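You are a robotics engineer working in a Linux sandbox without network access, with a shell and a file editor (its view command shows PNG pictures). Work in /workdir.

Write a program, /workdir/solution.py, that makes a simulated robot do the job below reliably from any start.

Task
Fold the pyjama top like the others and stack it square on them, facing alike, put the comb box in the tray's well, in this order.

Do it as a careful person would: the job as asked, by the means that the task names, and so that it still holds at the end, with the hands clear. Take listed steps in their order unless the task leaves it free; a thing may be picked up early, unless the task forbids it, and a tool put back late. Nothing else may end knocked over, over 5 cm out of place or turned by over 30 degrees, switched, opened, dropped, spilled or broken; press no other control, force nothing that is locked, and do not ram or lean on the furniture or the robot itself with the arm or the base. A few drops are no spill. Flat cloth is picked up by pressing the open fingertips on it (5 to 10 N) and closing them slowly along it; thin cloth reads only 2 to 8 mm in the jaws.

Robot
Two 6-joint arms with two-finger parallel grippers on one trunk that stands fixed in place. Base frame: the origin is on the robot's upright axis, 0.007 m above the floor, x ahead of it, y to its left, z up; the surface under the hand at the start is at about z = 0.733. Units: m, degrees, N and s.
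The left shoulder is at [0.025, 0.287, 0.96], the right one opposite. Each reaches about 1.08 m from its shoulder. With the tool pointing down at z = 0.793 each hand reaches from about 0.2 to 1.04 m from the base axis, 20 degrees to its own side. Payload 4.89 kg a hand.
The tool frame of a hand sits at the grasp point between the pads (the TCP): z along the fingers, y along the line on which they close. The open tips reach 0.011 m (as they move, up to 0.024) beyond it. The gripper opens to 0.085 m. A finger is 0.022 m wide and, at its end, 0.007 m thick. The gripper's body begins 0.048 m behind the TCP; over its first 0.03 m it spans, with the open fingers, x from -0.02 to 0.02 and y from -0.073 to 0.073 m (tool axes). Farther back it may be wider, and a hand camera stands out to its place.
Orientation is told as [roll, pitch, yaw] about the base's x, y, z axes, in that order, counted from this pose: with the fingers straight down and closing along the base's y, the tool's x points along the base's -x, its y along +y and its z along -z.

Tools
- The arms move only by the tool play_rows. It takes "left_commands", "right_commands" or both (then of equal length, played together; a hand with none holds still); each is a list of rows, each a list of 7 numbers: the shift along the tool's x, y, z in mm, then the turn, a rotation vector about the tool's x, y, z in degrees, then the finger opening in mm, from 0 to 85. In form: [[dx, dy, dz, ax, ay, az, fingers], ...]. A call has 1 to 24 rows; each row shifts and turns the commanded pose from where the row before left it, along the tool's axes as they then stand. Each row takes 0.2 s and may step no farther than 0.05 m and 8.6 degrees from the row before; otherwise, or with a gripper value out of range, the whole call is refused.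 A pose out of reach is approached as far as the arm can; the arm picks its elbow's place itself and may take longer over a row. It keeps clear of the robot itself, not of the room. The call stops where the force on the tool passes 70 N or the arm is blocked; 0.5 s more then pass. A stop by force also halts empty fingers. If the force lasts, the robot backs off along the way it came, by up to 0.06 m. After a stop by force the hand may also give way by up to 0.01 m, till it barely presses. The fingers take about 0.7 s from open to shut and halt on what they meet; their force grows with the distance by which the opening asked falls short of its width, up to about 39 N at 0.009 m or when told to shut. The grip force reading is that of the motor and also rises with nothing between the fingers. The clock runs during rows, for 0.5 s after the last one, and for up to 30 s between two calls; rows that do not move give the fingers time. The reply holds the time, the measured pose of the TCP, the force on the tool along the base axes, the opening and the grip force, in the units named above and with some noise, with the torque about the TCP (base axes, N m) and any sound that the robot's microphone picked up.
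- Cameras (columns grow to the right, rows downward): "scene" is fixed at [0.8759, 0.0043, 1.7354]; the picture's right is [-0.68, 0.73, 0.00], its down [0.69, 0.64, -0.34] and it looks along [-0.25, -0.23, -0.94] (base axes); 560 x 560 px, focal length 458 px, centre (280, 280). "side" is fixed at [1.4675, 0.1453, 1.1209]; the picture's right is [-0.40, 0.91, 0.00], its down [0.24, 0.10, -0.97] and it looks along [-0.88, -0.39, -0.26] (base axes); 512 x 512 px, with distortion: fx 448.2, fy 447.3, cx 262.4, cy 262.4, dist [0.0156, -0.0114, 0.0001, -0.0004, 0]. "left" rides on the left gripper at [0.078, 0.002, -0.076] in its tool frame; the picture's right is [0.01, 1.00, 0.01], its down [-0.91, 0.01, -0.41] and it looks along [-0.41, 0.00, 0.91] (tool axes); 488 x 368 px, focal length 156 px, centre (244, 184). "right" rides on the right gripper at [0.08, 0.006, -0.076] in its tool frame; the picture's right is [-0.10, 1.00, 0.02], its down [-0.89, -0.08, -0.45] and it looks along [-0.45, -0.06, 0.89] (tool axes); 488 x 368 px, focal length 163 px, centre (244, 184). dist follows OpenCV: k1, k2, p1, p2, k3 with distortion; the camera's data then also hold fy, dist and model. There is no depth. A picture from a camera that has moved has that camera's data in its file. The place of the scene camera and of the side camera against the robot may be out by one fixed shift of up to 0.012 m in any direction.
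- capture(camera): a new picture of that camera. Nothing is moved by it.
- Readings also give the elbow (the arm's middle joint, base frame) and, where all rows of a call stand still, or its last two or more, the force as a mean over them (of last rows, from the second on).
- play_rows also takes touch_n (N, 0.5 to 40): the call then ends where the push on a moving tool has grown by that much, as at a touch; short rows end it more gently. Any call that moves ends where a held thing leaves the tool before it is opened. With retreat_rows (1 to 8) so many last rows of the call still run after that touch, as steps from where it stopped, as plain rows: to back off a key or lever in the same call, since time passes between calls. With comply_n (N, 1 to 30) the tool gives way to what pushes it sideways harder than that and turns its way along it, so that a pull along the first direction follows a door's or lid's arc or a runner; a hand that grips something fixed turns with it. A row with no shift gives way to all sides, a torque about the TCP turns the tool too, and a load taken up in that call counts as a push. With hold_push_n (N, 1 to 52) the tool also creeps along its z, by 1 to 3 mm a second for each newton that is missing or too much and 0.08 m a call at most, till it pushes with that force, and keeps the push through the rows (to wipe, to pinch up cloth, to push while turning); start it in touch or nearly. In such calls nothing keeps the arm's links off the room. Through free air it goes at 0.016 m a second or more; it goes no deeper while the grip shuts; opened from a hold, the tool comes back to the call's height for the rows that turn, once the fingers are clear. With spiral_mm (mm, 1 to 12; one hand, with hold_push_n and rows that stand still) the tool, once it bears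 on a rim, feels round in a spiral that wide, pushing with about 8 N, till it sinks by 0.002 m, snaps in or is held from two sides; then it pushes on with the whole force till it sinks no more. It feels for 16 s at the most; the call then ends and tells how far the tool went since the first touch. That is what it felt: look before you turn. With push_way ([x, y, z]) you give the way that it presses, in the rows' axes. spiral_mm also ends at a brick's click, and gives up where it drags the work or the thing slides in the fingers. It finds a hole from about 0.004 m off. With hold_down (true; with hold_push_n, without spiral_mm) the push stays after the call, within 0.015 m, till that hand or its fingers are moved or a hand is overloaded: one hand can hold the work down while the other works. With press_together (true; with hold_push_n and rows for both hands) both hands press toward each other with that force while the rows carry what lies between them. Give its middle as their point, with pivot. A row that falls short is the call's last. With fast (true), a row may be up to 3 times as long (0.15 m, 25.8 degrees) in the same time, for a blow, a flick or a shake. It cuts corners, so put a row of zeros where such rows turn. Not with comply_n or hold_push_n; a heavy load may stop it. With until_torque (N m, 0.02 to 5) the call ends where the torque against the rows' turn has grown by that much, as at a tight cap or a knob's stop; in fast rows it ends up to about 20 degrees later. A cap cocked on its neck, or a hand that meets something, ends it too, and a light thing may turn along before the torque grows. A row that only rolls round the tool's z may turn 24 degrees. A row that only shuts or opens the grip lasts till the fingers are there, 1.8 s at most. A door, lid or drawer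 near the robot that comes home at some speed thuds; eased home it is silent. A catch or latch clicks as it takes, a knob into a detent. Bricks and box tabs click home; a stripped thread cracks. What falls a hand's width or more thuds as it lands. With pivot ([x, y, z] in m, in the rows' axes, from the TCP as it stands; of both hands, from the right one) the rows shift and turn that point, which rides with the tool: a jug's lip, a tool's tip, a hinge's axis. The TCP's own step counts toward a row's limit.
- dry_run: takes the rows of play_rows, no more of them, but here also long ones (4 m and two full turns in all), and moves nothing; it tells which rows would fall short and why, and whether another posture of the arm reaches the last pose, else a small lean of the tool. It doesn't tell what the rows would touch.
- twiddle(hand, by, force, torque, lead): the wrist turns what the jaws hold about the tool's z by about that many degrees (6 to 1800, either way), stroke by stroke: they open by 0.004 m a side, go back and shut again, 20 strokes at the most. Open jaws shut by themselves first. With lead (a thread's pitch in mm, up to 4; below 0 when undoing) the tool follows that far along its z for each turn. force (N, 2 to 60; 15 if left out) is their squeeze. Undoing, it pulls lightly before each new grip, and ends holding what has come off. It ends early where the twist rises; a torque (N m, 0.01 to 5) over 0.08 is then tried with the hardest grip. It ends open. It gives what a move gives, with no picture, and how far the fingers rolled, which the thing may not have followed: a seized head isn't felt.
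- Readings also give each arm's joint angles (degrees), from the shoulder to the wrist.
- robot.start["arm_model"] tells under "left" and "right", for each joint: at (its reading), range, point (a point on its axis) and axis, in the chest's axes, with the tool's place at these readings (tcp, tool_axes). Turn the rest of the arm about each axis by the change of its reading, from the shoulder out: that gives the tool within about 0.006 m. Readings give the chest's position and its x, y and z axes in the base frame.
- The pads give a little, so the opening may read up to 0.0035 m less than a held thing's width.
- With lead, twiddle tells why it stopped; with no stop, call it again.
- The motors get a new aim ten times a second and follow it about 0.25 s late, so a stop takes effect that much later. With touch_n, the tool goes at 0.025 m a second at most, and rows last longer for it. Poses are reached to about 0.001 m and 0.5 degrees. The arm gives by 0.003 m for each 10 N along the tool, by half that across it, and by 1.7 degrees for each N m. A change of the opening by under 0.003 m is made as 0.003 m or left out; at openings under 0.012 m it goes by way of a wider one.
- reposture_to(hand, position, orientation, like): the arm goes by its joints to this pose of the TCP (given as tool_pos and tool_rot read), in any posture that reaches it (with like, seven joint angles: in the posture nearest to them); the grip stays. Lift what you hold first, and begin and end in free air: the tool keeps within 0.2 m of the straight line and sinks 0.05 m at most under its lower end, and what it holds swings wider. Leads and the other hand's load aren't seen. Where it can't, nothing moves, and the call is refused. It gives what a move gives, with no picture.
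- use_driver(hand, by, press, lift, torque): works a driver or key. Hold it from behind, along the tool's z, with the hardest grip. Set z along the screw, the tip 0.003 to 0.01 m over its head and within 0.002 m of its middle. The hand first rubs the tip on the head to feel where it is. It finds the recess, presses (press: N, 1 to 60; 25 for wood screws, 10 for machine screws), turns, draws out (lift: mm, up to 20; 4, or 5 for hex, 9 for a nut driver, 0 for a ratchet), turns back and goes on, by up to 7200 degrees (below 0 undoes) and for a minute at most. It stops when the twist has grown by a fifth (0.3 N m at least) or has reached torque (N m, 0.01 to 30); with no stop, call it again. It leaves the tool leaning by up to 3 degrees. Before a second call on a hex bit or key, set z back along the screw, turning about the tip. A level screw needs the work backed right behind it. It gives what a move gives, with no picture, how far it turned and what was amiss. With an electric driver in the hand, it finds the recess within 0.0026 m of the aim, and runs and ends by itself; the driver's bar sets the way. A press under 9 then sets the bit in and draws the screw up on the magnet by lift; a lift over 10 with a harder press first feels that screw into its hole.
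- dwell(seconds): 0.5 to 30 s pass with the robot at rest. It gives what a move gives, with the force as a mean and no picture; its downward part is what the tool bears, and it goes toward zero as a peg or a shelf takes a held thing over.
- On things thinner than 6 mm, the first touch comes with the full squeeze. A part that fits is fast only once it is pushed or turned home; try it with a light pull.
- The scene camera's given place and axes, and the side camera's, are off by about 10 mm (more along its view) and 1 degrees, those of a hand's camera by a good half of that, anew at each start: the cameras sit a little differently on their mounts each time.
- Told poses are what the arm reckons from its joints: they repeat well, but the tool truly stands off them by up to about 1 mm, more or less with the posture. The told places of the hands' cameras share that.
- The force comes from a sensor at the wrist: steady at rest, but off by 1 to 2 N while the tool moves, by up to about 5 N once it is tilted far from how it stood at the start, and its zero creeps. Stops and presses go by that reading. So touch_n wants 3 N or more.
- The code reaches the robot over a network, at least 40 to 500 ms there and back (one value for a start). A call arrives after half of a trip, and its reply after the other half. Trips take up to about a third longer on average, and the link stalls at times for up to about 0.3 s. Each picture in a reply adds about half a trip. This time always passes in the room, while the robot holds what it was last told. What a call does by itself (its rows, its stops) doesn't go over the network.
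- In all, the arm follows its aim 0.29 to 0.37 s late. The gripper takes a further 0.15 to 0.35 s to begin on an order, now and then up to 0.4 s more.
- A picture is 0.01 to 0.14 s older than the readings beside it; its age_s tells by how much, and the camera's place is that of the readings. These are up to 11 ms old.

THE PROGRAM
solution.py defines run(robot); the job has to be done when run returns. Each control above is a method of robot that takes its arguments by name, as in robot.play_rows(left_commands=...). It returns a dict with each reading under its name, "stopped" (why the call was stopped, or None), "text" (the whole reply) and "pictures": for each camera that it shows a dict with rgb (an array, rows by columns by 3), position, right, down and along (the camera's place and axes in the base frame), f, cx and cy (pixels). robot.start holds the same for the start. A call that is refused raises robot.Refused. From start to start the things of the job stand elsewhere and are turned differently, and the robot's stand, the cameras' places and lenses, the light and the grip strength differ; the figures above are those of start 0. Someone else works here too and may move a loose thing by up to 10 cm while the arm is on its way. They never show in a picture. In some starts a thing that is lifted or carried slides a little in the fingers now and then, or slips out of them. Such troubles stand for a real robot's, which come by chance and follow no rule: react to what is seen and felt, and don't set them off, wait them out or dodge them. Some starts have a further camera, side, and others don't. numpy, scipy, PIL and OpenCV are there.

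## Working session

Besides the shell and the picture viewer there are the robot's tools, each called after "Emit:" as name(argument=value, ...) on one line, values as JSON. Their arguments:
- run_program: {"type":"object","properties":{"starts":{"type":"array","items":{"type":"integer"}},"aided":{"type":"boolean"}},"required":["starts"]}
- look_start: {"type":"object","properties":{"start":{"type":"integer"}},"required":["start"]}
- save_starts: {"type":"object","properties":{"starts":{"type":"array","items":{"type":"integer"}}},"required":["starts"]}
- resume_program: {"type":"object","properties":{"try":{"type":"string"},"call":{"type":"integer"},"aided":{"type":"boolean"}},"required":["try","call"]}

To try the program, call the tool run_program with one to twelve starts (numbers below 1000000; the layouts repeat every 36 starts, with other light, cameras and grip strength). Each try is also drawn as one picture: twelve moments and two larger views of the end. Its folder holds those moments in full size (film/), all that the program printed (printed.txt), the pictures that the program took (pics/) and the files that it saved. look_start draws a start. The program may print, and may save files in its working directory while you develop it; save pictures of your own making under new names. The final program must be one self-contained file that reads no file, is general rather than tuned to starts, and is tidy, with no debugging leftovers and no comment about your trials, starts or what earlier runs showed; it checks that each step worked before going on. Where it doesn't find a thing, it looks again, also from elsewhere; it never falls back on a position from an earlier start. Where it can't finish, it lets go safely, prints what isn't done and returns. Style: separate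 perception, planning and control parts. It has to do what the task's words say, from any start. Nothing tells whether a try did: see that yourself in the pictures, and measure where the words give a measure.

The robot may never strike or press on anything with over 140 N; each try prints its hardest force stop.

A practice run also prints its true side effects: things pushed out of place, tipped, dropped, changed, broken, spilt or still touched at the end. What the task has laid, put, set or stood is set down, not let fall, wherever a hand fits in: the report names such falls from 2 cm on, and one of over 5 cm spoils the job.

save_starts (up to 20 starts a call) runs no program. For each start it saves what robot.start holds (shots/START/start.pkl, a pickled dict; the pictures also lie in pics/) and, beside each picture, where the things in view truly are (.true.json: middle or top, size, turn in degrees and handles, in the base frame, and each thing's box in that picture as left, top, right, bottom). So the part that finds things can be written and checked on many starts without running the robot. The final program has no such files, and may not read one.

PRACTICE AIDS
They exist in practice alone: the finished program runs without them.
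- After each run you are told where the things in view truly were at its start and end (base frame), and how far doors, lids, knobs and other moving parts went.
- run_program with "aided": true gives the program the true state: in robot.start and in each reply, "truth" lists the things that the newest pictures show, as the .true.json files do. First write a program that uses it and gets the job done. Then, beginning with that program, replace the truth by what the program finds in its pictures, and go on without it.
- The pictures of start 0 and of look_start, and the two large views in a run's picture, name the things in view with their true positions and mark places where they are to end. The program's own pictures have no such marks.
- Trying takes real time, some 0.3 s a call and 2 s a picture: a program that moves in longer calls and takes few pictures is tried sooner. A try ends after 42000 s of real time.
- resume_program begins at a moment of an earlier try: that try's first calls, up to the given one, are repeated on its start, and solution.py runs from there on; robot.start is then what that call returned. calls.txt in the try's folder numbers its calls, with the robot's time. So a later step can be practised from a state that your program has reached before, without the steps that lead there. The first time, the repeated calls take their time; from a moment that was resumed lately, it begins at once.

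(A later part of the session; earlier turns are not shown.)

```bash
cd /workdir && cat src/42_room.py src/44_spread.py
```

```text
# =====================================================================================
# Planning: grips, and places to lay the cloth
# =====================================================================================

@dataclass
class Hold:
    """Where one or two hands hold the cloth: side by side on a frame's second axis, over a level at height z."""
    frame: Frame
    width: float
    z: float
    height: float
    twists: dict

    @classmethod
    def of(cls, aims, reach, z):
        tips = np.array([aims[hand].tips for hand in HANDS if hand in aims])
        angle = wrap(bearing(tips[0] - tips[-1]) - 90) if len(tips) == 2 else 0.0
        return cls(Frame(tips.mean(0)[:2], angle), length(tips[0] - tips[-1]), z, tips.mean(0)[2] - z,
                   {hand: reach[hand].yaw(aim) - angle for hand, aim in aims.items()})

    @property
    def hands(self):
        return list(self.twists)

    def spot(self, hand):
        return np.array([0.0, self.width / 2 if hand == "left" else -self.width / 2])

    def tips(self, hand):
        return at(self.frame.place(self.spot(hand)), self.z + self.height)

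    def yaw(self, hand):
        return self.twists[hand] + (self.frame.angle if self.width else 0.0)

    def toward(self, other, part):
        mix = lambda a, b: a + (b - a) * part
        return Hold(Frame(mix(self.frame.origin, other.frame.origin), mix(self.frame.angle, other.frame.angle)),
                    mix(self.width, other.width), mix(self.z, other.z), mix(self.height, other.height),
                    {hand: mix(twist, other.twists[hand]) for hand, twist in self.twists.items()})


@dataclass
class Pinch:
    """An aim that has the open fingertips at the cloth's edge, the direction from the outer finger to the inner,
    and the hand's shift while they shut."""
    aim: Aim
    inward: np.ndarray
    shift: np.ndarray
    cost: float


@dataclass
class Drape:
    """How held cloth will lie in its hold's frame, and the bearings that this frame may have.

    The next grips are spots to be in reach then: (hand, spot, reach, weight). The next hold's bearing differs by turn.
    """
    outline: np.ndarray
    next_grips: tuple = ()
    turn: float = 0.0
    face_up: object = None
    angles: range = range(-70, 51, 5)

    @property
    def depth(self):
        """How far the cloth reaches from the hands: away from the robot if positive."""
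        return max(np.asarray(self.outline)[:, 0], key=abs)

    def turned_over(self):
        return Drape(np.multiply(self.outline, (-1, 1)),
                     [(hand, np.multiply(spot, (-1, 1)), *rest) for hand, spot, *rest in self.next_grips],
                     -self.turn, None if self.face_up is None else not self.face_up, self.angles)


@dataclass
class Laying:
    """The holds on the way down to where hanging cloth is laid as a drape, and the hands' lean."""
    cost: float
    holds: list
    lean: float
    drape: Drape


class Planner:
    """Chooses poses that the arms reach and that keep clear of the table, the tray and each other."""

    LOW_REACH, HIGH_REACH = 1.04, 1.068

    def __init__(self, reach, table, tray, box=None):
        self.reach, self.table, self.tray, self.box = reach, table, tray, box

    def things(self):
        return [thing for thing in (self.tray.rim, self.tray.pile, self.box) if thing]

    def room(self, places):
        """How far these places are from the table's edges and from the things on it."""
        return np.min([-self.table.outside(places)] + [thing.outside(places) for thing in self.things()], axis=0)

    def distance(self, hand, places):
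        return length(np.asarray(places)[..., :2] - self.reach[hand].base[:2])

    def clear(self, hand, aim, opening=0.03):
        """Whether the arm reaches this pose with no more than its fingertips on the table."""
        if self.reach[hand].slack(aim.pos, aim.axes[:, 2]) < 0.012:
            return False
        middles, radii = self.reach[hand].body(aim, opening)
        gaps = [np.hypot(np.maximum(thing.outside(middles), 0), np.maximum(middles[:, 2] - thing.z - 0.003, 0)) - radii
                for thing in self.things()]
        return min(np.min(gaps), np.min((middles[:, 2] - radii)[4:] - self.table.z)) > 0.003

    def gap(self, aims):
        """How much more room there is between the two arms than they need."""
        (one, r1), (other, r2) = (self.reach[hand].body(aims[hand]) for hand in HANDS)
        return np.min(length(one[:, None] - other) - r1[:, None] - r2) - 0.034

    def stances(self, hand, grip, off, lean, opening=30, slant=0):
        """The pinches, either way round, that close so many degrees off a grip's direction.

        The hand leans along the cloth's edge, and slants toward the cloth with its outer finger on the table.
        """
        reach, closing = self.reach[hand], heading(bearing(grip.outward) + off)
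        inward, half = -closing * np.cos(np.radians(off)), heading(slant) * opening / 2000
        tilt = turn_about(at(across(closing)), slant) @ turn_about(at(closing), lean)
        spot = at(grip.place + (0.005 - half[0]) * grip.outward, self.table.z + 1.25 * half[1])
        shift = at(half[0] * inward, -half[1])
        for sign in (1, -1):
            aim = Aim.tips_at(spot, tilt @ tool_axes(-UP, sign * at(closing)), opening)
            roll = abs(reach.roll(aim.pos, aim.axes))
            if roll < reach.ROLL_LIMIT and reach.slack(aim.pos + shift, aim.axes[:, 2]) > 0.005 and self.clear(hand, aim, opening / 1000):
                yield Pinch(aim, inward, shift, (abs(off) + abs(lean) + 0.1 * roll) / 100)

    def pinches(self, hand, grip, skew=90):
        """The most upright pinches at a grip that close at most skew degrees off its direction."""
        stances = sorted(product(range(-skew, skew + 1, 15), range(-45, 46, 5)), key=lambda s: abs(s[0]) + 0.8 * abs(s[1]))
        for stance in stances if self.distance(hand, grip.place) < 1.07 else ():
            if found := sorted(self.stances(hand, grip, *stance), key=lambda pinch: pinch.cost):
                return found
        return []

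    def above(self, hand, aim, height=0.09):
        """The pose from which to come down on an aim: straight over it, or as little nearer as reach needs."""
        reach = self.reach[hand]
        short = max(0.0, 0.012 - reach.slack(aim.pos + height * UP, aim.axes[:, 2]))
        return aim.shifted(at(-1.3 * short * reach.outward(aim.pos), height), aim.opening)

    def passable(self, legs):
        return (all(self.reach[hand].slack(aim.pos, aim.axes[:, 2]) > 0.005 for leg in legs for hand, aim in leg.items())
                and all(self.gap(leg) > 0 for leg in legs if len(leg) == 2))

    def route(self, holds, lean=0.0, step=0.044):
        """The legs that carry cloth through these holds. The hands lean outward by at least this, more when high."""
        dense = [holds[0]]
        for old, new in zip(holds, holds[1:]):
            far = max(length(new.tips(hand) - old.tips(hand)) for hand in old.hands)
            dense += [old.toward(new, part) for part in np.linspace(0, 1, 2 + int(far / step))[1:]]
        legs = [{} for _ in dense]
        for hand in holds[0].hands:
            reach, steps = self.reach[hand], np.arange(len(dense))
            leans = [max(reach.least_lean(hold.tips(hand)), min(50.0, lean + 110 * hold.height)) for hold in dense]
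            leans = np.max(leans - 140 * step * np.abs(steps[:, None] - steps), axis=1)
            for leg, hold, wanted in zip(legs, dense, leans):
                leg[hand] = reach.holding(hold.tips(hand), min(wanted, 40 + 300 * hold.height), hold.yaw(hand))
        return legs

    def lift(self, low, high):
        """The holds from a pinch up to where the cloth hangs clear, and the hands' lean. Up first, if the arms allow."""
        ways = [([low, replace(low.toward(high, early), height=0.2), replace(low.toward(high, late), height=0.42), high], lean)
                for (early, late), lean in product(((0, 0.4), (0.3, 0.8), (0.6, 1.0)), (0.0, 32.0))]
        return next((way for way in ways if self.passable(self.route(*way, 0.08))), ways[-1])

    def _places(self, hold, drape, angle):
        """The cheapest frames of one bearing in which to lay a drape, each with its cost and its run-up."""
        origins = Grid(self.table.centre, self.table.size, 0.012, self.table.angle).places().reshape(-1, 2)
        frame = Frame(origins[length(origins) < 1.12][:, None], angle)
        for hand in hold.hands:
            end = frame.place([hold.spot(hand)])[:, 0]
            frame = Frame(frame.origin[(self.room(end) > 0.03) & (self.distance(hand, end) < self.LOW_REACH)], angle)
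        runs = drape.depth + np.sign(drape.depth) * np.linspace(0.03, -0.12, 11)
        within = np.all([self.distance(hand, frame.place(hold.spot(hand) + np.outer(runs, (1, 0)))) < self.HIGH_REACH
                         for hand in hold.hands], axis=0)
        run = np.where(within.any(1), runs[within.argmax(1)], 0.0)
        cost = np.exp((0.012 - self.room(frame.place(dotted(drape.outline, 0.07)))).clip(None, 0.2) / 0.012).sum(1)
        cost += ((runs[0] - run) / 0.07) ** 2 + 0.3 * self.distance("left", frame.place([(drape.depth / 2, 0)]))[:, 0]
        cost += (wrap(angle + drape.turn) / 50) ** 2 if hold.width else 0.0
        for hand, spot, reach, weight in drape.next_grips:
            cost += weight * np.logaddexp(0, (self.distance(hand, frame.place([spot]))[:, 0] - reach) / 0.03)
        return [(cost[i], Frame(frame.origin[i, 0], angle), run[i], drape) for i in np.argsort(cost)[:12:5]]

    def lay(self, hold, drapes):
        """The best way to lay hanging cloth as one of these drapes, if there is any."""
        places = [place for drape in drapes for angle in drape.angles for place in self._places(hold, drape, angle)]
        for (cost, frame, run, drape), lean in product(sorted(places, key=lambda place: place[0])[:40], (0.0, 32.0)):
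            depth = abs(drape.depth)
            path = ((abs(run), depth + 0.04), (abs(run) - 0.05, depth - 0.03), (0.13, 0.11), (0.02, 0.035), (0, 0.015))
            holds = [replace(hold, frame=Frame(frame.place((np.sign(drape.depth) * ahead, 0.0)), frame.angle), height=height)
                     for ahead, height in path]
            if self.passable(self.route(holds, lean, 0.06)):
                return Laying(cost, holds, lean, drape)
        return None

    def box_aims(self, hand, box):
        """The aims at which a hand takes the box by its long sides, and at which it then has it standing in the well."""
        reach, well, choices = self.reach[hand], self.tray.well, []
        for lean, slant, end, way in product(range(-30, 31, 10), range(-20, 21, 10), (0, 180), (-90, 90)):
            aims = []
            for centre, angle, z, tilt in ((box.centre, box.angle + end, self.table.z, slant),
                                           (well.centre, well.angle + way, self.table.z + FLOOR_HEIGHT, 0)):
                along, closing = at(heading(np.array([angle, angle + 90])))
                axes = turn_about(along, tilt) @ turn_about(closing, lean) @ tool_axes(-UP, closing)
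                aims.append(Aim.tips_at(at(centre, z + 0.003 + 0.03 * np.sin(np.radians(abs(slant)))), axes))
            rolls = [abs(reach.roll(aim.pos, aim.axes)) for aim in aims]
            if max(rolls) < reach.ROLL_LIMIT and all(reach.slack(aim.pos + 0.03 * UP, aim.axes[:, 2]) > 0.012 for aim in aims):
                choices.append((abs(lean) + 4 * abs(slant) + 0.1 * rolls[0] + 0.3 * rolls[1], aims))
        return min(choices, key=lambda choice: choice[0], default=(0, None))[1]

    def viewpoint(self, hand, place, distance, roll=0.0):
        """The aim that has a hand's camera look down on a place from this far, as steeply as reach allows."""
        reach, target = self.reach[hand], at(place, self.table.z)
        for lean in range(-10, 60, 5):
            axes = reach.leaning(target, lean, roll)
            aim = Aim(target - axes @ (0.078 - 0.17 * distance, 0, distance - 0.076), axes, 85)
            if reach.slack(aim.pos, axes[:, 2]) > 0.02:
                break
        return aim

    def rest(self, hand):
        """A pose out of the way, on the hand's own side."""
        reach = self.reach[hand]
        point = at(reach.base[:2] + (0.52, 0.08 * np.sign(reach.base[1])), self.table.z + 0.28)
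        return Aim(point, reach.leaning(point, 10))


# =====================================================================================
# Planning: from a heap to a flat top, face down
# =====================================================================================

@dataclass
class Hanging:
    """One go at spreading the top: pinch it, let it hang with the hands twisted thus, lay it out as one of the drapes."""
    name: str
    pinches: dict
    drapes: list = None
    twists: dict = None

    def drapes_for(self, width):
        """How the top may lie; where that is unknown, guesses from how far apart the hands come."""
        depth = 0.28 if width > 0.38 else 0.36
        guess = Drape([(0, width / 2), (depth / 2, 0.19), (depth, 0.13), (depth, -0.13), (depth / 2, -0.19), (0, -width / 2)],
                      [("right", (0.25, -0.05), 0.98, 0.5), ("right", (0, -width / 2), 0.95, 0.5)])
        return self.drapes or [guess, guess.turned_over()]


class Spreader:
    """Chooses where to take the top next. Laid down by its shoulders it lies smooth; other holds bring those to light."""

    ROPE = Drape([(0, 0), (0.25, 0.1), (0.4, 0.08), (0.45, 0), (0.4, -0.08), (0.25, -0.1)],
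                 [("right", (0.43, 0), 0.85, 1.0), ("left", (0, 0), 0.87, 1.0)], angles=range(-150, -19, 10))
    LEGIBLE, FLAT = 0.36, 0.9

    def __init__(self, planner):
        self.planner = planner
        self.tried = []

    def rope(self, shape):
        """Hang the top from one of its tips."""
        tips = shape.tips()
        first = self.tried.count("rope") // 2 % max(len(tips), 1)
        for hand, tip in product(HANDS, tips[first:] + tips[:first]):
            if self.planner.room(tip.place) > 0.01 and (pinches := self.planner.pinches(hand, tip)):
                return Hanging("rope", {hand: pinches[0]}, [self.ROPE])
        return None

    def _two_hands(self, name, shape, left, right, drapes=None):
        """The hanging from two grips, with the fingers' pads turned into the plane of the cloth; None if out of reach."""
        frame = Frame((left.place + right.place) / 2, wrap(bearing(left.place - right.place) - 90))
        if abs(frame.angle) > 105:
            return None
        clothward = frame.angle + (0 if frame.local(shape.centre)[0] > 0 else 180)
        choices = []
        for pair in product(self.planner.pinches("left", left), self.planner.pinches("right", right)):
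            aims = {hand: pinch.aim for hand, pinch in zip(HANDS, pair)}
            if self.planner.passable([aims, {hand: self.planner.above(hand, aim) for hand, aim in aims.items()}]):
                twists = {hand: self.planner.reach[hand].yaw(pinch.aim) - frame.angle
                          + wrap(clothward - bearing(pinch.inward)) * (length(pinch.inward) > 0.6)
                          for hand, pinch in zip(HANDS, pair)}
                cost = abs(twists["left"]) + abs(twists["right"] - 60) + 0.1 * twists["left"]
                choices.append((cost, Hanging(name, dict(zip(HANDS, pair)), drapes, twists)))
        return min(choices, key=lambda choice: choice[0], default=(0, None))[1]

    def by_tips(self, shape):
        """Take two sharp tips that lie far apart, but not the same sort of pair time after time."""
        worth = lambda a, b: length(a.place - b.place) + min(a.sharpness, b.sharpness, 80) / 800
        pairs = sorted(combinations(shape.tips(), 2), key=lambda pair: -worth(*pair))
        longest = length(pairs[0][0].place - pairs[0][1].place) if pairs else 0.0
        if self.tried[-1:] == ["tips"]:
            pairs = [pair for pair in pairs if length(pair[0].place - pair[1].place) < 0.85 * longest]
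        for pair in pairs:
            for left, right in (pair, pair[::-1]):
                if length(left.place - right.place) > 0.22 and (hanging := self._two_hands("tips", shape, left, right)):
                    return hanging
        return None

    @staticmethod
    def _drapes(name, spots, face_up):
        """How the top may come to lie when the left and the right hand hold it at these spots of its pattern."""
        frame = Frame((spots[0] + spots[1]) / 2, bearing(spots[0] - spots[1]) - 90)
        beyond = np.sign(frame.local(Pattern.MIDDLE)[0])
        laid = lambda spot: frame.local(spot) * (beyond, 1) - (0.02, 0)
        pair = lambda spot: [laid(spot * (1, side)) for side in ((1, -1) if face_up else (-1, 1))]
        outline = cv2.convexHull(laid(Pattern.OUTLINE).astype(np.float32))[:, 0]
        if name == "last":
            wanted = [("left", place, 0.96, 0.5) for place in pair(Pattern.WAIST) + pair(Pattern.SLEEVE)]
            return [Drape(outline, wanted + [("right", laid(Pattern.MIDDLE), 1.02, 0.7)], face_up=False)]
        if face_up is None:
            places = sorted(pair(Pattern.SHOULDER if name == "hem" else Pattern.HEM), key=lambda place: -place[1])
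            drape = Drape(outline, [(hand, place, 0.98, 0.7) for hand, place in zip(HANDS, places)])
        else:
            drape = Drape(outline, [(hand, place, 0.98, 0.7) for hand, place in zip(HANDS, pair(Pattern.SHOULDER))],
                          beyond * wrap(180 * (not face_up) - frame.angle), face_up ^ bool(beyond < 0))
        return [drape, drape.turned_over()]

    def by_spots(self, lie, face_up, name, spots):
        """The hanging from two spots of the pattern, and the way to lay it down."""
        grips = [lie.shoulder(spot) if name in ("shoulders", "last") else lie.corner(spot) for spot in spots]
        if not all(grips) or length(grips[0].place - grips[1].place) < 0.17:
            return None, None
        hanging = self._two_hands(name, lie.shape, *grips, self._drapes(name, spots, face_up))
        if not hanging:
            return None, None
        hold = Hold(lie.frame, length(spots[0] - spots[1]) - 0.02, self.planner.table.z, 0.0, hanging.twists)
        return hanging, self.planner.lay(hold, hanging.drapes)

    def by_pattern(self, lie, face_up):
        """Take the two known spots that lead soonest to the last hold: by the shoulders, the front toward the robot."""
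        choices = []
        for side in (1, -1):
            hem, sleeve, shoulder = (spot * (1, side) for spot in (Pattern.HEM, Pattern.SLEEVE, Pattern.SHOULDER))
            holds = [("hem", 1.4, (hem, hem * (1, -1))), ("sleeves", 2.3, (sleeve, sleeve * (1, -1))),
                     ("side", 2.4, (sleeve, hem)), ("side", 2.4, (hem, sleeve))]
            if lie.shows_collar():
                holds.append((*(("last", 0.0) if face_up == (side > 0) else ("shoulders", 1.3)), (shoulder, shoulder * (1, -1))))
            for name, goes, spots in holds:
                if self.tried[-1:] == [name] and lie.score < self.FLAT:
                    continue
                hanging, laying = self.by_spots(lie, face_up, name, spots)
                if laying:
                    askew = abs(wrap(laying.holds[-1].frame.angle + laying.drape.turn))
                    DBG(name, side, goes, laying.cost, askew)
                    choices.append((goes + max(askew - 65, 0) / 40 + 0.6 * np.log1p(laying.cost)
                                    + 0.6 * self.tried[-3:].count(name), hanging))
        return min(choices, key=lambda choice: choice[0], default=(0, None))[1]

    def choose(self, lie, face_up):
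        hanging = self.by_pattern(lie, face_up) if lie.score > self.LEGIBLE else None
        if not hanging and lie.shape.area > 0.038 and self.tried[-3:] != ["tips"] * 3:
            hanging = self.by_tips(lie.shape)
        hanging = hanging or self.rope(lie.shape)
        self.tried.append(hanging.name if hanging else "nothing")
        return hanging
```

```bash
cd /workdir && cat src/46_fold.py src/60_arms.py src/62_eyes.py
```

```text
# =====================================================================================
# Planning: folds, and the way onto the pile
# =====================================================================================

@dataclass
class Stroke:
    """One hand or two pinch the cloth, carry it through some legs, and draw off it in a flat direction."""
    pinches: dict
    legs: list
    off: np.ndarray
    cost: float

    def joined(self, other):
        return Stroke(self.pinches | other.pinches, [a | b for a, b in zip(self.legs, other.legs)], self.off, self.cost + other.cost)


class Folder:
    """Plans the strokes that fold the top and that take it to the pile."""

    BITE = 0.012  # how far from the cloth's edge the fingertips hold it

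    def __init__(self, planner):
        self.planner, self.z = planner, planner.table.z

    def _reaching(self, hand, tips, axes):
        """The aim for these fingertips, tilted outward from these axes as far as reach needs; and that tilt."""
        reach = self.planner.reach[hand]
        for tilt in range(0, 80, 4):
            aim = Aim.tips_at(tips, turn_about(-at(across(reach.outward(tips))), tilt) @ axes)
            if reach.slack(aim.pos, aim.axes[:, 2]) > 0.015:
                break
        return aim, tilt

    def _stroke(self, hand, pinch, poses, off):
        """The stroke through these fingertips and axes, if the arm can make it."""
        reach = self.planner.reach[hand]
        aims, tilts = zip(*(self._reaching(hand, *pose) for pose in poses))
        rolls = np.array([reach.roll(aim.pos, aim.axes) for aim in (pinch.aim, *aims)])
        if (np.abs(rolls).max() < reach.ROLL_LIMIT and np.abs(np.diff(rolls)).max() < 120
                and all(self.planner.clear(hand, aim.shifted(0.006 * UP), 0.0) for aim in aims)):
            cost = pinch.cost + max(tilts) / 100 + self.planner.distance(hand, aims[-1].pos)
            return Stroke({hand: pinch}, [{hand: aim} for aim in aims], off, cost)
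        return None

    @staticmethod
    def _cheapest(strokes):
        return min(filter(None, strokes), key=lambda stroke: stroke.cost, default=None)

    def _turn_over(self, hand, pinch, start, end, height, slant, drag=0.0, bite=BITE):
        """The stroke that turns an edge over from its start to its end, after drawing all the cloth back by drag."""
        edge, span = Frame(start, bearing(end - start)), length(end - start)
        parts, radius = np.linspace(0, 1, 9)[1:], span / 2 - bite
        spots = np.column_stack([span / 2 - drag - radius * np.cos(np.pi * parts),
                                 min(0.8 * radius, 0.11) * np.sin(np.pi * parts) + height * parts, parts])
        if drag:
            spots = np.vstack([(bite, 0.012, 0.0), (bite - drag, 0.02, 0.0), spots])
        skew = wrap(bearing(pinch.inward) - edge.angle)
        poses = [(at(edge.place((x, 0.0)), self.z + z), turn_about(at(heading(edge.angle + 90)), slant * np.clip(2 * part - 0.8, 0, 1))
                  @ turn_about(UP, -2 * skew * part) @ pinch.aim.axes) for x, z, part in spots]
        return self._stroke(hand, pinch, poses, heading(edge.angle))

    def fold(self, start, end, height):
        """Turn the cloth's edge over from one place to another, with one hand."""
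        return self._cheapest(self._turn_over(hand, pinch, start, end, height, 40) for hand in HANDS
                              for pinch in self.planner.pinches(hand, Grip(start, unit(start - end)), 30))

    def half_fold(self, starts, span, far=0.95, opening=45, slant=0):
        """Turn the shoulders over by this span with both hands, having drawn the top near enough for that."""
        way, ends = unit(span), starts + span
        drag = next((drag for drag in np.arange(0, 0.16, 0.01) if max(map(self.planner.distance, HANDS, ends - drag * way)) < far), 0.16)
        options = [[stroke for lean in range(0, 46, 9) for pinch in self.planner.stances(hand, Grip(start, -way), 0, side * lean, opening, slant)
                    if (stroke := self._turn_over(hand, pinch, start, start + span, 0.016, 25 + slant, drag, 0.022))]
                   for hand, side, start in zip(HANDS, (1, -1), starts)]
        DBG(drag=drag, options=list(map(len, options)))
        return self._together(options)

    def _together(self, options):
        """The cheapest way to make one of each hand's strokes at the same time."""
        strokes = sorted((reduce(Stroke.joined, strokes) for strokes in product(*options)), key=lambda stroke: stroke.cost)
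        return next((stroke for stroke in strokes if self.planner.passable(
            [{hand: pinch.aim for hand, pinch in stroke.pinches.items()}] + stroke.legs)), None)

    def stack(self, packet, pile, swing=None, aside=0.055, slant=35, opening=55, inset=0.02, most=0.19):
        """Lift a folded top by its folded edge, and lay it on the pile from the collar's end back."""
        start, goal = (Frame(part.place((inset - packet.size[0] / 2, 0.0)), part.angle) for part in (packet, pile))
        turn = wrap(goal.angle - start.angle)
        for run in np.arange(most, -0.001, -0.01):
            between = Frame((start.origin + goal.origin) / 2, start.angle + turn / 2)
            path = [(start, 0.0, self.z + 0.04, 0), (start, 0.02, self.z + 0.13, 0), (start, 0.03, pile.z + 0.2, 0),
                    (between, 0.0, pile.z + 0.21, 10)]
            path += [(goal, run + ahead, pile.z + height, 25) for ahead, height in swing]
            path += [(goal, min(ahead, run), pile.z + height, tilt) for ahead, height, tilt in
                     ((0.015, 0.024, 20), (0.0, 0.012, 15))]
            options = [[stroke for lean in range(0, 46, 9)
                        for pinch in self.planner.stances(hand, Grip(start.place((-inset, side * aside)), -heading(start.angle)), 0,
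                                                          side * lean, opening, slant)
                        if (stroke := self._stroke(hand, pinch, [
                            (at(frame.place((ahead, side * aside)), z), turn_about(at(heading(frame.angle + 90)), -tilt)
                             @ turn_about(UP, frame.angle - start.angle) @ pinch.aim.axes) for frame, ahead, z, tilt in path],
                            -heading(goal.angle)))] for hand, side in zip(HANDS, (1, -1))]
            if stroke := self._together(options):
                DBG(run=run)
                return stroke
        DBG(run=0, options=list(map(len, options)))
        return None


# =====================================================================================
# Control: arms and cameras
# =====================================================================================

class Trouble(Exception):
    """A step that did not work."""


class Arms:
    """Turns aims in the base frame into rows, and keeps the newest readings."""

    STEP, TURN, ROLL, ROWS = 0.048, 8.3, 23.0, 24

    def __init__(self, robot):
        self.robot = robot
        self.reading = robot.start
        self.reach = {h: Reach(robot.start["arm_model"][h], np.array(robot.start["chest position"])) for h in HANDS}
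        self.opening = {h: 0.0 if self.width(h) < 0.015 else min(85.0, 1000 * self.width(h)) for h in HANDS}

    def pos(self, hand):
        return np.array(self.reading[hand + "_tool_pos"], float)

    def axes(self, hand):
        return Rotation.from_euler("xyz", self.reading[hand + "_tool_rot"], degrees=True).as_matrix() * [-1, 1, -1]

    def pose(self, hand):
        return Aim(self.pos(hand), self.axes(hand))

    def yaw(self, hand):
        return self.reach[hand].yaw(self.pose(hand))

    def force(self, hand):
        return np.array(self.reading[hand + "_contact_force"], float)

    def width(self, hand):
        return self.reading[hand + "_grip_width"]

    def squeeze(self, hand):
        return self.reading[hand + "_grip_force"]

    def _leg(self, hand, old, new, count):
        """Poses along a straight leg, rolling the way that keeps the last joint inside its range."""
        reach = self.reach[hand]
        rolls = [reach.roll(aim.pos, aim.axes) for aim in (old, new)]
        poses = []
        for part in np.arange(1, count + 1) / count:
            mix = lambda a, b: a + (b - a) * part
            pos = mix(old.pos, new.pos)
            axes = reach.rolled(pos, unit(mix(old.axes[:, 2], new.axes[:, 2])), mix(*rolls))
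            poses.append(Aim(pos, axes, mix(old.opening, new.opening)))
        return poses

    @staticmethod
    def _rows(old, poses):
        rows = []
        for new in poses:
            turn = Rotation.from_matrix(old.axes.T @ new.axes).as_rotvec(degrees=True)
            rows.append([*(1000 * old.axes.T @ (new.pos - old.pos)), *turn, new.opening])
            old = new
        return np.round(rows, 3)

    def preview(self, legs):
        """Some of the poses of both hands on their way through these legs."""
        now = {h: replace(self.pose(h), opening=0.0) for h in HANDS}
        for leg in legs:
            goal = {h: replace(leg.get(h, now[h]), opening=0.0) for h in HANDS}
            yield from (dict(zip(HANDS, aims)) for aims in zip(*(self._leg(h, now[h], goal[h], 6) for h in HANDS)))
            now = goal

    def move(self, *legs, **options):
        """Go through the legs: each a dict of an Aim for each hand that moves, and perhaps its least "rows".

        Gives the reason if the hands did not get to the end.
        """
        hands = [h for h in HANDS if any(h in leg for leg in legs)]
        now = {h: Aim(self.pos(h), self.axes(h), self.opening[h]) for h in hands}
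        scale = 3.0 if options.get("fast") else 1.0
        rows = {h: [] for h in hands}
        for leg in legs:
            goal = {h: replace(now[h], **{k: v for k, v in vars(leg.get(h, Aim())).items() if v is not None})
                    for h in hands}
            count = leg.get("rows", 1)
            while True:
                part = {h: self._rows(now[h], self._leg(h, now[h], goal[h], count)) for h in hands}
                excess = max(max(length(r[:, :3]).max() / (1000 * self.STEP), length(r[:, 3:6]).max() / self.TURN)
                             for r in part.values()) / scale
                if excess <= 1.0:
                    break
                count = max(count + 1, int(count * excess))
            for h in hands:
                rows[h] += part[h].tolist()
            now = goal
        for first in range(0, len(rows[hands[0]]), self.ROWS):
            call = {h + "_commands": rows[h][first:first + self.ROWS] for h in hands}
            self.reading = self.robot.play_rows(**call, **options)
            SAY(self)
            for h in hands:
                self.opening[h] = call[h + "_commands"][-1][6]
            if self.reading["stopped"] or "out of reach" in self.reading["text"]:
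                return self.reading["stopped"] or "a pose was out of reach"
        return None

    def wait(self, seconds):
        self.reading = self.robot.dwell(seconds=seconds)




class Eyes:
    """Takes pictures with the hands' cameras, corrected for how these sit on their mounts."""

    SURVEY = ((0.46, 18, 0, 0.25), (0.30, 10, 100, 0.3), (0.30, 10, -100, 0.3), (0.22, 0, 0, 0.3))

    def __init__(self, arms):
        self.arms = arms
        self.errors = {hand: np.zeros(6) for hand in HANDS}
        self.table = None

    def view(self, hand):
        view = View(self.arms.robot.capture(camera=hand)["pictures"][hand]).correct(self.errors[hand])
        view.hide_fingers(self.arms.pos(hand), self.arms.axes(hand), self.arms.width(hand))
        other = HANDS[hand == "left"]
        for middle, radius in zip(*self.arms.reach[other].body(self.arms.pose(other), self.arms.width(other))):
            if (middle - view.pos) @ view.axes[:, 2] > 0.08:
                view.hide(middle + (radius + 0.006) * np.array(list(product((-1, 1), repeat=3))))
        return view.learn_colours(self.table) if self.table else view

    def survey(self):
        """Look at the table from several sides, and learn the cameras' errors and the table's place from that."""
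        views = [self.view(hand) for hand in HANDS]
        for distance, lean, roll, aside in self.SURVEY:
            leg = {}
            for hand, side in zip(HANDS, (1, -1)):
                target = np.array([0.8, side * aside, TABLE_HEIGHT])
                axes = self.arms.reach[hand].leaning(target, lean, roll)
                leg[hand] = Aim(target - distance * axes[:, 2], axes, 85)
            self.arms.move(leg, fast=True)
            views += [self.view(hand) for hand in HANDS]
        self.errors, z = calibrate(views, HANDS * (len(views) // 2), TABLE_HEIGHT, 0.01)
        self.table = find_table(views, z)
        return [view.learn_colours(self.table) for view in views]
```

```bash
cd /workdir && cat src/64_skills.py src/80_job.py exp/dev.py exp/e15.py mk.sh
```

```text
# =====================================================================================
# Control: handling cloth
# =====================================================================================

class Hands:
    """The moves that cloth is handled with. Each raises Trouble where it does not work."""

    def __init__(self, arms, planner):
        self.arms, self.planner, self.z = arms, planner, planner.table.z

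    def go(self, *legs, **options):
        stopped = self.arms.move(*legs, **options)
        if stopped:
            raise Trouble(stopped)

    def holds_cloth(self, hand):
        return 0.0004 < self.arms.width(hand) < 0.02

    def carry(self, holds, lean=0.0, brisk=False):
        self.go(*self.planner.route(holds, lean, 0.08 if brisk else 0.044)[1:], fast=brisk)
        if not all(map(self.holds_cloth, holds[0].hands)):
            raise Trouble("the cloth slipped out")

    def hold(self, hands):
        return Hold.of({hand: self.arms.pose(hand) for hand in hands}, self.arms.reach, self.z)

    def fly(self, aims):
        """Bring these empty hands to their aims and any other out of the way, one after the other if they would meet."""
        leg = {hand: aims.get(hand) or self.planner.rest(hand) for hand in HANDS}
        rest = {hand: self.planner.rest(hand) for hand in HANDS}
        ways = [[leg]] + [[{hand: goal[hand]}, leg] for goal in (leg, rest) for hand in HANDS] + [[rest, leg]]
        while ways:
            way = ways.pop(np.argmax([min(0.0, *map(self.planner.gap, self.arms.preview(way))) for way in ways]))
            if not (stopped := self.arms.move(*way, fast=True)):
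                return
            if self.arms.reading["stopped"]:
                break
        raise Trouble(stopped)

    def pinch(self, pinches):
        """Press the open fingertips on the cloth, and sweep the outer one along the table up to the inner one."""
        aims = {hand: pinch.aim for hand, pinch in pinches.items()}
        self.fly({hand: self.planner.above(hand, aim) for hand, aim in aims.items()})
        self.go({hand: aim.shifted(0.014 * UP) for hand, aim in aims.items()}, {**aims, "rows": 2})
        for hand, pinch in pinches.items():
            self._close(hand, pinch)
            if not self.holds_cloth(hand):
                LOG('again', hand)
                deeper = pinch.aim.shifted(at(0.01 * pinch.inward), pinch.aim.opening + 10)
                self.go({hand: pinch.aim.shifted(0.008 * UP, deeper.opening), "rows": 3},
                        {hand: deeper.shifted(0.035 * UP)}, {hand: deeper, "rows": 3})
                self._close(hand, pinch)
            if not self.holds_cloth(hand):
                raise Trouble(f"the {hand} hand caught no cloth")

    def _close(self, hand, pinch):
        shut = Aim(self.arms.pos(hand) + pinch.shift, opening=0)
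        self.arms.move({hand: shut, "rows": 5}, {hand: Aim(), "rows": 2},
                       hold_push_n=7, push_way=np.round(-pinch.aim.axes[2], 3).tolist())

    def rise(self, hands, height, opening=None):
        return {hand: self.planner.above(hand, replace(self.arms.pose(hand), opening=opening), height) for hand in hands}

    def release(self, hands):
        """Open a little and draw the fingers up out of the cloth."""
        self.go(*[{**self.rise(hands, height, 26), "rows": rows} for height, rows in ((0.006, 3), (0.012, 2), (0.1, 2))])

    def put_down(self):
        """After trouble: lower whatever cloth the hands hold onto the free part of the table, and let go."""
        hands = [hand for hand in HANDS if self.holds_cloth(hand)]
        if hands and (hold := self.hold(hands)).height > 0.04:
            places = Grid(hold.frame.origin, 0.5, 0.02).places().reshape(-1, 2)
            tips = {hand: places + hold.tips(hand)[:2] - hold.frame.origin for hand in hands}
            worth = np.min([np.minimum(self.planner.room(tips[hand]), 1.08 - self.planner.distance(hand, tips[hand]))
                            for hand in hands], axis=0) - 0.2 * length(places - hold.frame.origin)
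            over = replace(hold, frame=Frame(places[np.argmax(worth)], hold.frame.angle))
            if len(hands) == 1:
                other = HANDS[hands == ["left"]]
                self.arms.move(self.rise([other], 0.06, 26), {other: self.planner.rest(other)}, fast=True)
            self.arms.move(*self.planner.route([hold, over, replace(over, height=0.05)])[1:])
        low = [hand for hand in HANDS if self.arms.opening[hand] < 20 or self.hold([hand]).height < 0.08]
        if low:
            self.arms.move({**self.rise(low, 0.008, 30), "rows": 4}, self.rise(low, 0.12))

    def stretch(self, hold):
        """Draw the hands apart until the cloth between them is taut. Gives the width at which it is just straight."""
        wide = self.planner.route([replace(hold, width=max(0.48, hold.width + 0.01))])[0]
        self.arms.move(wide, touch_n=3.5)
        return self.hold(HANDS).width - 0.014

    def hang_and_lay(self, hanging):
        """Lift the top clear, shake it out, and lower it while drawing it back, so that it comes to lie stretched out."""
        self.pinch(hanging.pinches)
        self.go(self.rise(hanging.pinches, 0.07))
        low = self.hold(hanging.pinches)
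        hold = replace(low, width=max(low.width - 0.02, 0.0), twists=hanging.twists or low.twists)
        laying = self.plan_laying(hanging, hold)
        hold = replace(laying.holds[-1].toward(laying.holds[0], 0.3), height=0.5 if hold.width else 0.56)
        self.carry(*self.planner.lift(low, hold), brisk=True)
        poses = {hand: self.arms.pose(hand) for hand in hold.hands}
        self.go(*[{hand: pose.shifted(-drop * UP) for hand, pose in poses.items()} for drop in (0.09, 0) * 2], fast=True)
        if hold.width:
            hold = replace(hold, width=self.stretch(hold))
            laying = self.plan_laying(hanging, hold)
        LOG('lay', hanging.name, laying.holds[-1].frame, hold.width, 'run', length(laying.holds[0].frame.origin - laying.holds[-1].frame.origin), laying.drape.depth, laying.cost)
        self.carry([hold, replace(laying.holds[0], height=laying.holds[0].height + 0.04)] + laying.holds, laying.lean)
        self.release(hold.hands)
        return laying

    def plan_laying(self, hanging, hold):
        if laying := self.planner.lay(hold, hanging.drapes_for(hold.width)):
            return laying
        raise Trouble("there is no room to lay the top")

    def follow(self, legs):
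        self.go(*legs[:-1], {**legs[-1], "rows": 2})
        if not all(map(self.holds_cloth, legs[-1])):
            raise Trouble("the cloth slipped out")

    def slide_off(self, stroke):
        """Open a little, and draw the fingers off the cloth's edge."""
        self.go(*[{"rows": rows, **{hand: self.planner.above(hand, end.shifted(at(out * stroke.off), 1000 * self.arms.width(hand) + 18), up)
                                    for hand, end in stroke.legs[-1].items()}}
                  for out, up, rows in ((0.003, 0.005, 3), (0.008, 0.009, 2), (0.03, 0.02, 2), (0.03, 0.09, 1))])

    def stroke(self, stroke):
        self.pinch(stroke.pinches)
        self.follow(stroke.legs)
        PEEK(self)
        self.slide_off(stroke)

    def holds_box(self, hand, box):
        return self.arms.width(hand) > max(self.arms.opening[hand] / 1000 + 0.0004, box.size[1] - 0.008)

    def grasp(self, hand, aim, box):
        """Come down round the box, and close step by step until the fingers just have it."""
        self.go({hand: aim.shifted(0.02 * UP, aim.opening)})
        self.go({hand: aim}, touch_n=8)
        for opening in 1000 * box.size[1] + np.arange(2, -11, -3):
            self.go({hand: Aim(opening=opening), "rows": 3}, {hand: Aim(), "rows": 2})
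            if self.holds_box(hand, box) and self.arms.squeeze(hand) > 8:
                return
        raise Trouble("the fingers missed the comb box")

    def set_down(self, hand, aim):
        """Lower what the hand holds until it stands, then let go."""
        self.go({hand: aim.shifted(0.025 * UP)})
        self.arms.move({hand: aim.shifted(-0.006 * UP)}, touch_n=4)
        if self.arms.pos(hand)[2] > aim.pos[2] + 0.007:
            raise Trouble("the comb box met something above the well's floor")
        opening = 1000 * self.arms.width(hand) + 9
        self.go({**self.rise([hand], 0.001, opening), "rows": 2}, {hand: Aim(), "rows": 3}, self.rise([hand], 0.1))


# =====================================================================================
# The job
# =====================================================================================

class Job:
    """The steps of the job. Each looks first, and looks again to see that it worked."""

    def __init__(self, robot):
        self.arms = Arms(robot)
        self.eyes = Eyes(self.arms)
        self.pattern = Pattern()

    def survey(self):
        views = self.eyes.survey()
        self.table = self.eyes.table
        tray = find_tray(views, self.table)
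        grid = Grid(self.table.centre, self.table.size - 0.02, 0.002, self.table.angle)
        box = find_box(views, grid, self.table.z, tray.rim.outside(grid.places()) > 0.005)
        self.planner = Planner(self.arms.reach, self.table, tray, box)
        self.hands, self.folder = Hands(self.arms, self.planner), Folder(self.planner)
        KEEP('survey', views=views, table=self.table, tray=tray, box=box, errors=self.eyes.errors)
        return find_top(views, self.table, tray)[0].centre

    def look(self, place, distance, hand="left", roll=0.0):
        self.hands.fly({hand: self.planner.viewpoint(hand, place, distance, roll)})
        return self.eyes.view(hand)

    def look_at_top(self, place, distance=0.45, height=0.003):
        views = []
        for distance, roll in ((distance, 0), (0.53, 0), (0.53, 60), (0.53, -60)):
            views.append(self.look(place, distance, roll=roll))
            shape, whole = find_top(views, self.table, self.planner.tray, height)
            if whole:
                break
            place = shape.centre if shape else place
        if not shape:
            raise Trouble("the top is not on the table")
        KEEP('look', views=views)
        return shape

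    def face_up(self, lie):
        views = [self.look(lie.frame.place((0.32, 0.0)), 0.24)]
        clarity = neckline(views, lie, self.table.z)
        KEEP('neck', views=views, frame=lie.frame, clarity=clarity)
        return bool(clarity > 0.025)

    def spread(self, place):
        spreader, face_up = Spreader(self.planner), None
        for _ in range(12):
            lie = self.pattern.fits(self.look_at_top(place))[0]
            LOG('expected', face_up)
            face_up = self.face_up(lie) if lie.shows_collar() else face_up
            LOG('area', lie.shape.area, 'score', lie.score, 'face up', face_up, lie.frame)
            if spreader.tried[-1:] == ["last"] and lie.score > 0.85 and lie.shows_collar() and not face_up:
                return lie
            hanging = spreader.choose(lie, face_up)
            try:
                laying = self.hands.hang_and_lay(hanging)
                place, face_up = laying.holds[-1].frame.place((laying.drape.depth / 2, 0.0)), laying.drape.face_up
            except Trouble as trouble:
                LOG('TROUBLE', trouble)
                self.hands.put_down()
                place, face_up = lie.shape.centre, None
        raise Trouble("the top would not lie flat")

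    def look_at_tray(self):
        """See whether the tray still stands where it did."""
        for distance in (0.4, 0.5, 0.4):
            old = self.planner.tray
            view = self.look(old.rim.centre, distance, "right")
            tray = follow_tray([view], old)
            KEEP('tray', views=[view], tray=tray)
            if tray and length(tray.rim.corners() - old.rim.corners()).max() < 0.006:
                return view
            self.planner.tray = tray or old
        raise Trouble("the tray is not to be seen")

    def fold(self, lie, plans, height):
        """Make the first of these folds, each from one spot of the pattern to another, that is within reach."""
        for start, end in plans:
            if stroke := self.folder.fold(*lie.frame.place([start, end]), height):
                LOG('fold', list(stroke.pinches), start, np.array(end), stroke.cost)
                self.hands.stroke(stroke)
                return replace(lie, shape=self.look_at_top(lie.frame.place((0.28, 0.0)), 0.35, 0.005))
        raise Trouble("a fold is out of reach")

    def fold_sides(self, lie, width, x=0.07, land=0.275):
        for side in (1, -1):
            seams = [lie.edge((station, 0.0), (0, side)) for station in np.arange(x, 0.15, 0.015)]
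            lie = self.fold(lie, [(seam, (seam[0], side * width - seam[1])) for seam in seams], 0.012)
            lie = self.fold(lie, [(lie.outermost(side, 0.16, 0.33), (land, side * (width - 0.205)))], 0.016)
            corner = lie.outermost(side, -0.05, 0.1)
            if side * corner[1] > width / 2 + 0.015:
                lie = self.fold(lie, [(corner, (corner[0] / 2, side * (width - Pattern.HEM[1])))], 0.012)
        return lie

    def fold_in_half(self, lie, **options):
        hem, collar = lie.edge((0.1, 0.0), (-1, 0)), lie.collar()
        middle = np.mean([lie.edge((collar[0] - 0.05, 0.0), (0, side))[1] for side in (1, -1)])
        starts = np.array([lie.edge((0.3, middle + aside), (1, 0)) for aside in (-0.056, 0.056)])
        LOG('half', hem, collar, starts.ravel(), options)
        stroke = self.folder.half_fold(lie.frame.place(starts), (hem[0] - starts[:, 0].mean()) * heading(lie.frame.angle), **options)
        if not stroke:
            raise Trouble("a fold is out of reach")
        self.hands.pinch(stroke.pinches)
        KEEP('pinched', views=[self.eyes.view(hand) for hand in HANDS], stroke=stroke)
        self.hands.follow(stroke.legs[:5])
        KEEP('mid', views=[self.eyes.view(hand) for hand in HANDS], stroke=stroke)
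        self.hands.follow(stroke.legs[5:])
        self.hands.slide_off(stroke)
        end = np.mean([aim.tips[:2] for aim in stroke.legs[-1].values()], axis=0)
        return self.look_at_top(end - 0.08 * stroke.off, 0.33, 0.014).oblong(bearing(stroke.off))

    def look_for_box(self, place):
        grid = Grid(self.table.centre, self.table.size - 0.02, 0.001, self.table.angle)
        for distance in (0.25, 0.45, 0.25, 0.25):
            view = self.look(place, distance, "right")
            box = find_box([view], grid, self.table.z, length(grid.places() - place) < 1.2 * distance)
            KEEP('box', views=[view], box=box)
            if box and distance < 0.3 and length(box.centre - place) < 0.05:
                return box
            place = box.centre if box else place
        raise Trouble("the comb box is not to be seen")

    def put_box(self, hand="right"):
        self.look_at_tray()
        box = self.look_for_box(self.planner.box.centre)
        take, put = self.planner.box_aims(hand, box)
        take = replace(take, opening=1000 * box.size[1] + 22)
        self.hands.fly({hand: self.planner.above(hand, take)})
        KEEP('box', views=[self.eyes.view(hand)], box=box)
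        self.hands.grasp(hand, take, box)
        self.hands.go(self.hands.rise([hand], 0.13), {hand: self.planner.above(hand, put, 0.13)})
        KEEP('held', views=[self.eyes.view(hand)], box=box)
        self.hands.set_down(hand, put)
        KEEP('done', views=[self.look(self.planner.tray.well.centre, 0.25, hand)], tray=self.planner.tray)

import time, pickle, os, json
_T0=time.time(); _N=[0]
def START(): return int(os.getcwd().split('start')[-1].split('_')[0])
def LOG(*a):
    with open('log.txt','a') as f:
        with np.printoptions(precision=3,suppress=True,linewidth=200,legacy='1.25'): print(f'{time.time()-_T0:5.0f}',*[round(float(x),4) if isinstance(x,(float,np.floating)) else x for x in a],file=f)
def DBG(*a,**k): LOG('   ',*a,k)
def SAY(a):
    r=a.reading
    LOG(f"      #{a.robot.n} t={r['clock']} stop={r['stopped']}",'OUT OF REACH' if 'out of reach' in r['text'] else '',*[f"{h[0]}:{r[h+'_tool_pos']}{r[h+'_tool_rot']} F{r[h+'_contact_force']} w{r[h+'_grip_width']} g{r[h+'_grip_force']}" for h in HANDS])
    if 'out of reach' in r['text']: LOG('      TEXT',[l for l in r['text'].split('\n') if 'reach' in l])
def _plain(x):
    if isinstance(x,View): return ('View',{**x.__dict__,'rgb':x.rgb.astype('u1')})
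    if isinstance(x,(list,tuple)): return [_plain(y) for y in x]
    if isinstance(x,dict): return {k:_plain(v) for k,v in x.items()}
    if hasattr(x,'__dict__'): return (type(x).__name__,_plain(x.__dict__))
    return x
def KEEP(tag,**k):
    _N[0]+=1; k['truth']=Spy.me.truth; k['call']=Spy.me.n; LOG('keep',_N[0],tag,'open',[x.get('lies_open') for x in Spy.me.truth or [] if x['name']=='blue pyjama top'])
    pickle.dump(_plain(k),open(f'k{_N[0]:02d}_{tag}.pkl','wb'))
class Spy:
    def __init__(s,r): s.r=r; s.n=0; s.start=r.start; s.Refused=r.Refused; s.truth=None; Spy.me=s
    def __getattr__(s,name):
        def f(**k):
            s.n+=1; x=getattr(s.r,name)(**k)
            if name=='capture': s.truth=x.get('truth')
            return x
        return f
def _obj(x):
    if isinstance(x,tuple):
        o=object.__new__(globals()[x[0]]); o.__dict__.update(x[1] if x[0]=='View' else _obj(x[1]))
        if x[0]=='View': o.rgb=o.rgb.astype('f4')
        return o
    if isinstance(x,list): return [_obj(y) for y in x]
    if isinstance(x,dict): return {k:_obj(v) for k,v in x.items()}
    return x
def RESUME(robot,run):
    job=Job(Spy(robot)); S=_obj(pickle.load(open(f'/workdir/runs/{run}_start{START()}/k01_survey.pkl','rb')))
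    job.table=job.eyes.table=S['table']; job.eyes.errors=S['errors']
    job.planner=Planner(job.arms.reach,job.table,S['tray'],S['box']); job.hands=Hands(job.arms,job.planner); job.folder=Folder(job.planner)
    return job
def PEEK(hands): pass
def SNAP(job,place,d=.33):
    v=job.look(place,d); KEEP('look',views=[v])
    return find_top([v],job.table,job.planner.tray)[0]
def SIDE(job,place,hand='left',z=0):
    r=job.arms.reach[hand]; p=at(place-.14*r.outward(place),job.table.z+.05+z)
    job.hands.fly({hand:Aim(p+.1*UP,r.leaning(p,60,90),85)}); job.arms.move({hand:Aim(p)},fast=True); job.eyes.view(hand)
    job.arms.move({hand:Aim(p+.1*UP)},fast=True)
def WATCH(job,hand,target,d=.3):
    r=job.arms.reach[hand]; ax=r.leaning(target,70,0); a=Aim(target-ax@(0.078-.3*d,0,d-.076),ax,85)
    job.arms.move({hand:a},fast=True); KEEP('watch',views=[job.eyes.view(hand)],target=target); job.arms.move({hand:job.planner.rest(hand)},fast=True)
def SHOWPILE(job):
    pile=job.planner.tray.pile
    KEEP('pile',views=[job.look(pile.centre,.33,'right')],pile=pile)
    WATCH(job,'right',at(pile.centre,pile.z+.1),.26)
def STACK(job,packet,**k):
    pile=job.planner.tray.pile
    s=job.folder.stack(packet,pile,**k); LOG('transfer',k,packet,pile,s and (list(s.pinches),s.cost))
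    job.hands.stroke(s); SHOWPILE(job)
def KEPT(run,name):
    import glob; return _obj(pickle.load(open(glob.glob(f'/workdir/runs/{run}_start{START()}/{name}_*.pkl')[0],'rb')))

def run(robot):
    job=Job(Spy(robot)); n=START(); i=[0,2,5,6,7,9,11,17,21,22,26,28].index(n)
    try:
        p=job.survey()
        v=job.look_at_tray(); pile=job.planner.tray.pile=measure_pile([v],job.planner.tray,job.table.z+PILE_HEIGHT); LOG(pile)
        lie=job.spread(p).centred()
        lie=job.fold_sides(lie,.16,(.06,.08)[i%2],(.26,.28)[i//2%2])
        packet=job.fold_in_half(lie,**[dict(opening=42,slant=0),dict(opening=45,slant=30),dict(opening=55,slant=35)][i%3])
        if n in(2,11): STACK(job,packet,asides={'right':0.})
        else: STACK(job,packet)
    except Exception as e:
        import traceback; LOG(traceback.format_exc()); print(repr(e)); job.hands.put_down()
#!/bin/bash
# dev build: mk.sh [experiment]
cd /workdir; cat src/*.py exp/dev.py $1 > solution.py; python3 -m py_compile solution.py && wc -l solution.py
```

```bash
cd /workdir/tools && cat ed.py f2.py; sed -n 1,40p lay36.py; cat ../exp/e16.py; ls ../runs | tail -20
```

```text
def sub(f,a,b):
    f='/workdir/'+f; s=open(f).read(); assert s.count(a)==1,(f,a,s.count(a)); open(f,'w').write(s.replace(a,b))
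def between(f,a,b,new):
    "replace from a up to (not including) b; b=None: to the end"
    f='/workdir/'+f; s=open(f).read(); i=s.index(a); j=len(s) if b is None else s.index(b,i+1); open(f,'w').write(s[:i]+new+s[j:])
from lay36 import *
lib.DBG=lib.LOG=lambda *a,**k:None; lib.PEEK=lambda h:None
def one(i):
    tab,tray,box=layout(i); R=Fake(); arms=Arms(R); P=Planner(arms.reach,tab,tray,box); H=Hands(arms,P); F=Folder(P); t=time.time(); D={}
    lib.DBG=lambda *a,**k:D.update(k)
    hold=Hold(Frame(np.zeros(2),0),.23,tab.z,0,{'left':-90,'right':90}); d=Spreader._drapes('last',(Pattern.SHOULDER,Pattern.SHOULDER*(1,-1)),True)
    L=P.lay(hold,d)
    fr=L.holds[-1].frame; f=Frame(fr.place((.32,0)),fr.angle+180); o='%s %d '%(fr.origin.round(2),fr.angle)
    def do(x):
        if x is None: return '- '
        H.stroke(x); return ''.join(h[0]+'%.0f'%(100*p.cost) for h,p in x.pinches.items())+' '
    o+=do(F.half_fold(f.place([(.372,-.056),(.372,.056)]),-.375*heading(f.angle),float(sys.argv[2]),55,35)); pk=Oblong(f.place((.09+D['drag'],0)),fr.angle,np.array([.19,.165]))
    o+=do(F.stack(pk,tray.pile))
    return f"{i} {o} drag {D['drag']:.2f} run {D['run']:.2f} {D['options']} {time.time()-t:.1f} {R.bad[:1] or ''}"
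from multiprocessing import Pool
print(*Pool().map(one,eval(sys.argv[1])),sep='\n')
from fake import *
def layout(i):
    T=pickle.load(open('/workdir/tools/tables.pkl','rb'))[i]; t=truth(i); a=np.degrees(T['ang'])
    tab=Oblong(Frame(np.zeros(2),a).place((T['front']+.41,T['left']-.6)),a,np.array([.82,1.2]),T['z'])
    w=t["tray's well"]; ang=w['yaw']+90; F=Frame(np.array(w['top'][:2]),ang)
    rim=Oblong(F.place((.136,0)),ang,np.array([.35,w['size'][0]+.015]),tab.z+.02)
    well=Oblong(F.origin,ang,np.array(w['size'][::-1]),tab.z+.02)
    pile=Oblong(F.place((.171,0)),ang,np.array([.184,.165]),tab.z+.042)
    c=t['comb box']; box=Oblong(np.array(c['centre'][:2]),c['yaw'],np.array(c['size'][:2]),tab.z+.018)
    return tab,Tray(rim,well,pile),box
if __name__=='__main__':
  ims=[];lab=[]
  for i in range(36):
    tab,tray,box=layout(i); P=Planner(Arms(Fake()).reach,tab,tray,box)
    O=Grid(tab.centre,tab.size,.01,tab.angle).places().reshape(-1,1,2); out=dotted(Pattern.OUTLINE,.05); res=[]
    g=Grid((.85,.1),(.8,1.4),.0045); im=np.zeros((g.rows,g.columns,3),'u1')
    for o in(tab,tray.rim,tray.pile,box): poly(im,g,o.corners(),(255,255,255))
    for name,angs,sr,c in(('A',range(-60,31,5),(.33,-.10),(0,255,0)),('C',range(120,211,5),(0.0,.10),(0,128,255))):
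        best=(9,)
        for a in angs:
            f=Frame(O,a); ok=P.room(f.place(out)).min(1)>.012
            d=np.maximum(P.distance('right',f.place([sr]))[:,0],P.distance('left',f.place([(sr[0],-sr[1])]))[:,0])+9*~ok
            j=d.argmin()
            if d[j]<best[0]: best=(d[j],a,O[j,0])
        f=Frame(best[2],best[1]); poly(im,g,f.place(Pattern.OUTLINE),c)
        res.append(f"{name}{best[0]:.2f} {wrap(2*(best[1]-bearing(P.reach['left'].outward(f.place((.19,0))))))/2:.0f}")
    ims.append(up(im)); lab.append(f"{i} "+' '.join(res))
  cv2.imwrite('../view/a.png',mont(ims,6,None,lab))

def run(robot):
    job=RESUME(robot,'019'); H=job.hands
    job.planner.tray.pile=pile=measure_pile(KEPT('019','k02')['views'],job.planner.tray,job.table.z+PILE_HEIGHT)
    job.arms.wait(.5) if 0 else None
    packet=find_top(KEPT('019','k16')['views'],job.table,job.planner.tray,.014)[0].oblong(-9)
    KEEP('look',views=[job.eyes.view('left')])
    swing=[(-.28,.21),(-.145,.21),(-.01,.20),(-.01,.10),(-.02,.04)]
    s=job.folder.stack(packet,pile,swing); LOG('transfer',packet,pile)
    H.pinch(s.pinches); H.follow(s.legs[:5]); job.arms.wait(.8)
    H.go(*s.legs[5:],fast=True); H.slide_off(s); SHOWPILE(job)
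018_start28
018_start5
018_start6
018_start7
018_start9
019_start0
019_start11
019_start17
019_start2
019_start21
019_start22
019_start26
019_start28
019_start5
019_start6
019_start7
019_start9
020_start22
021_start22
022_start22
```

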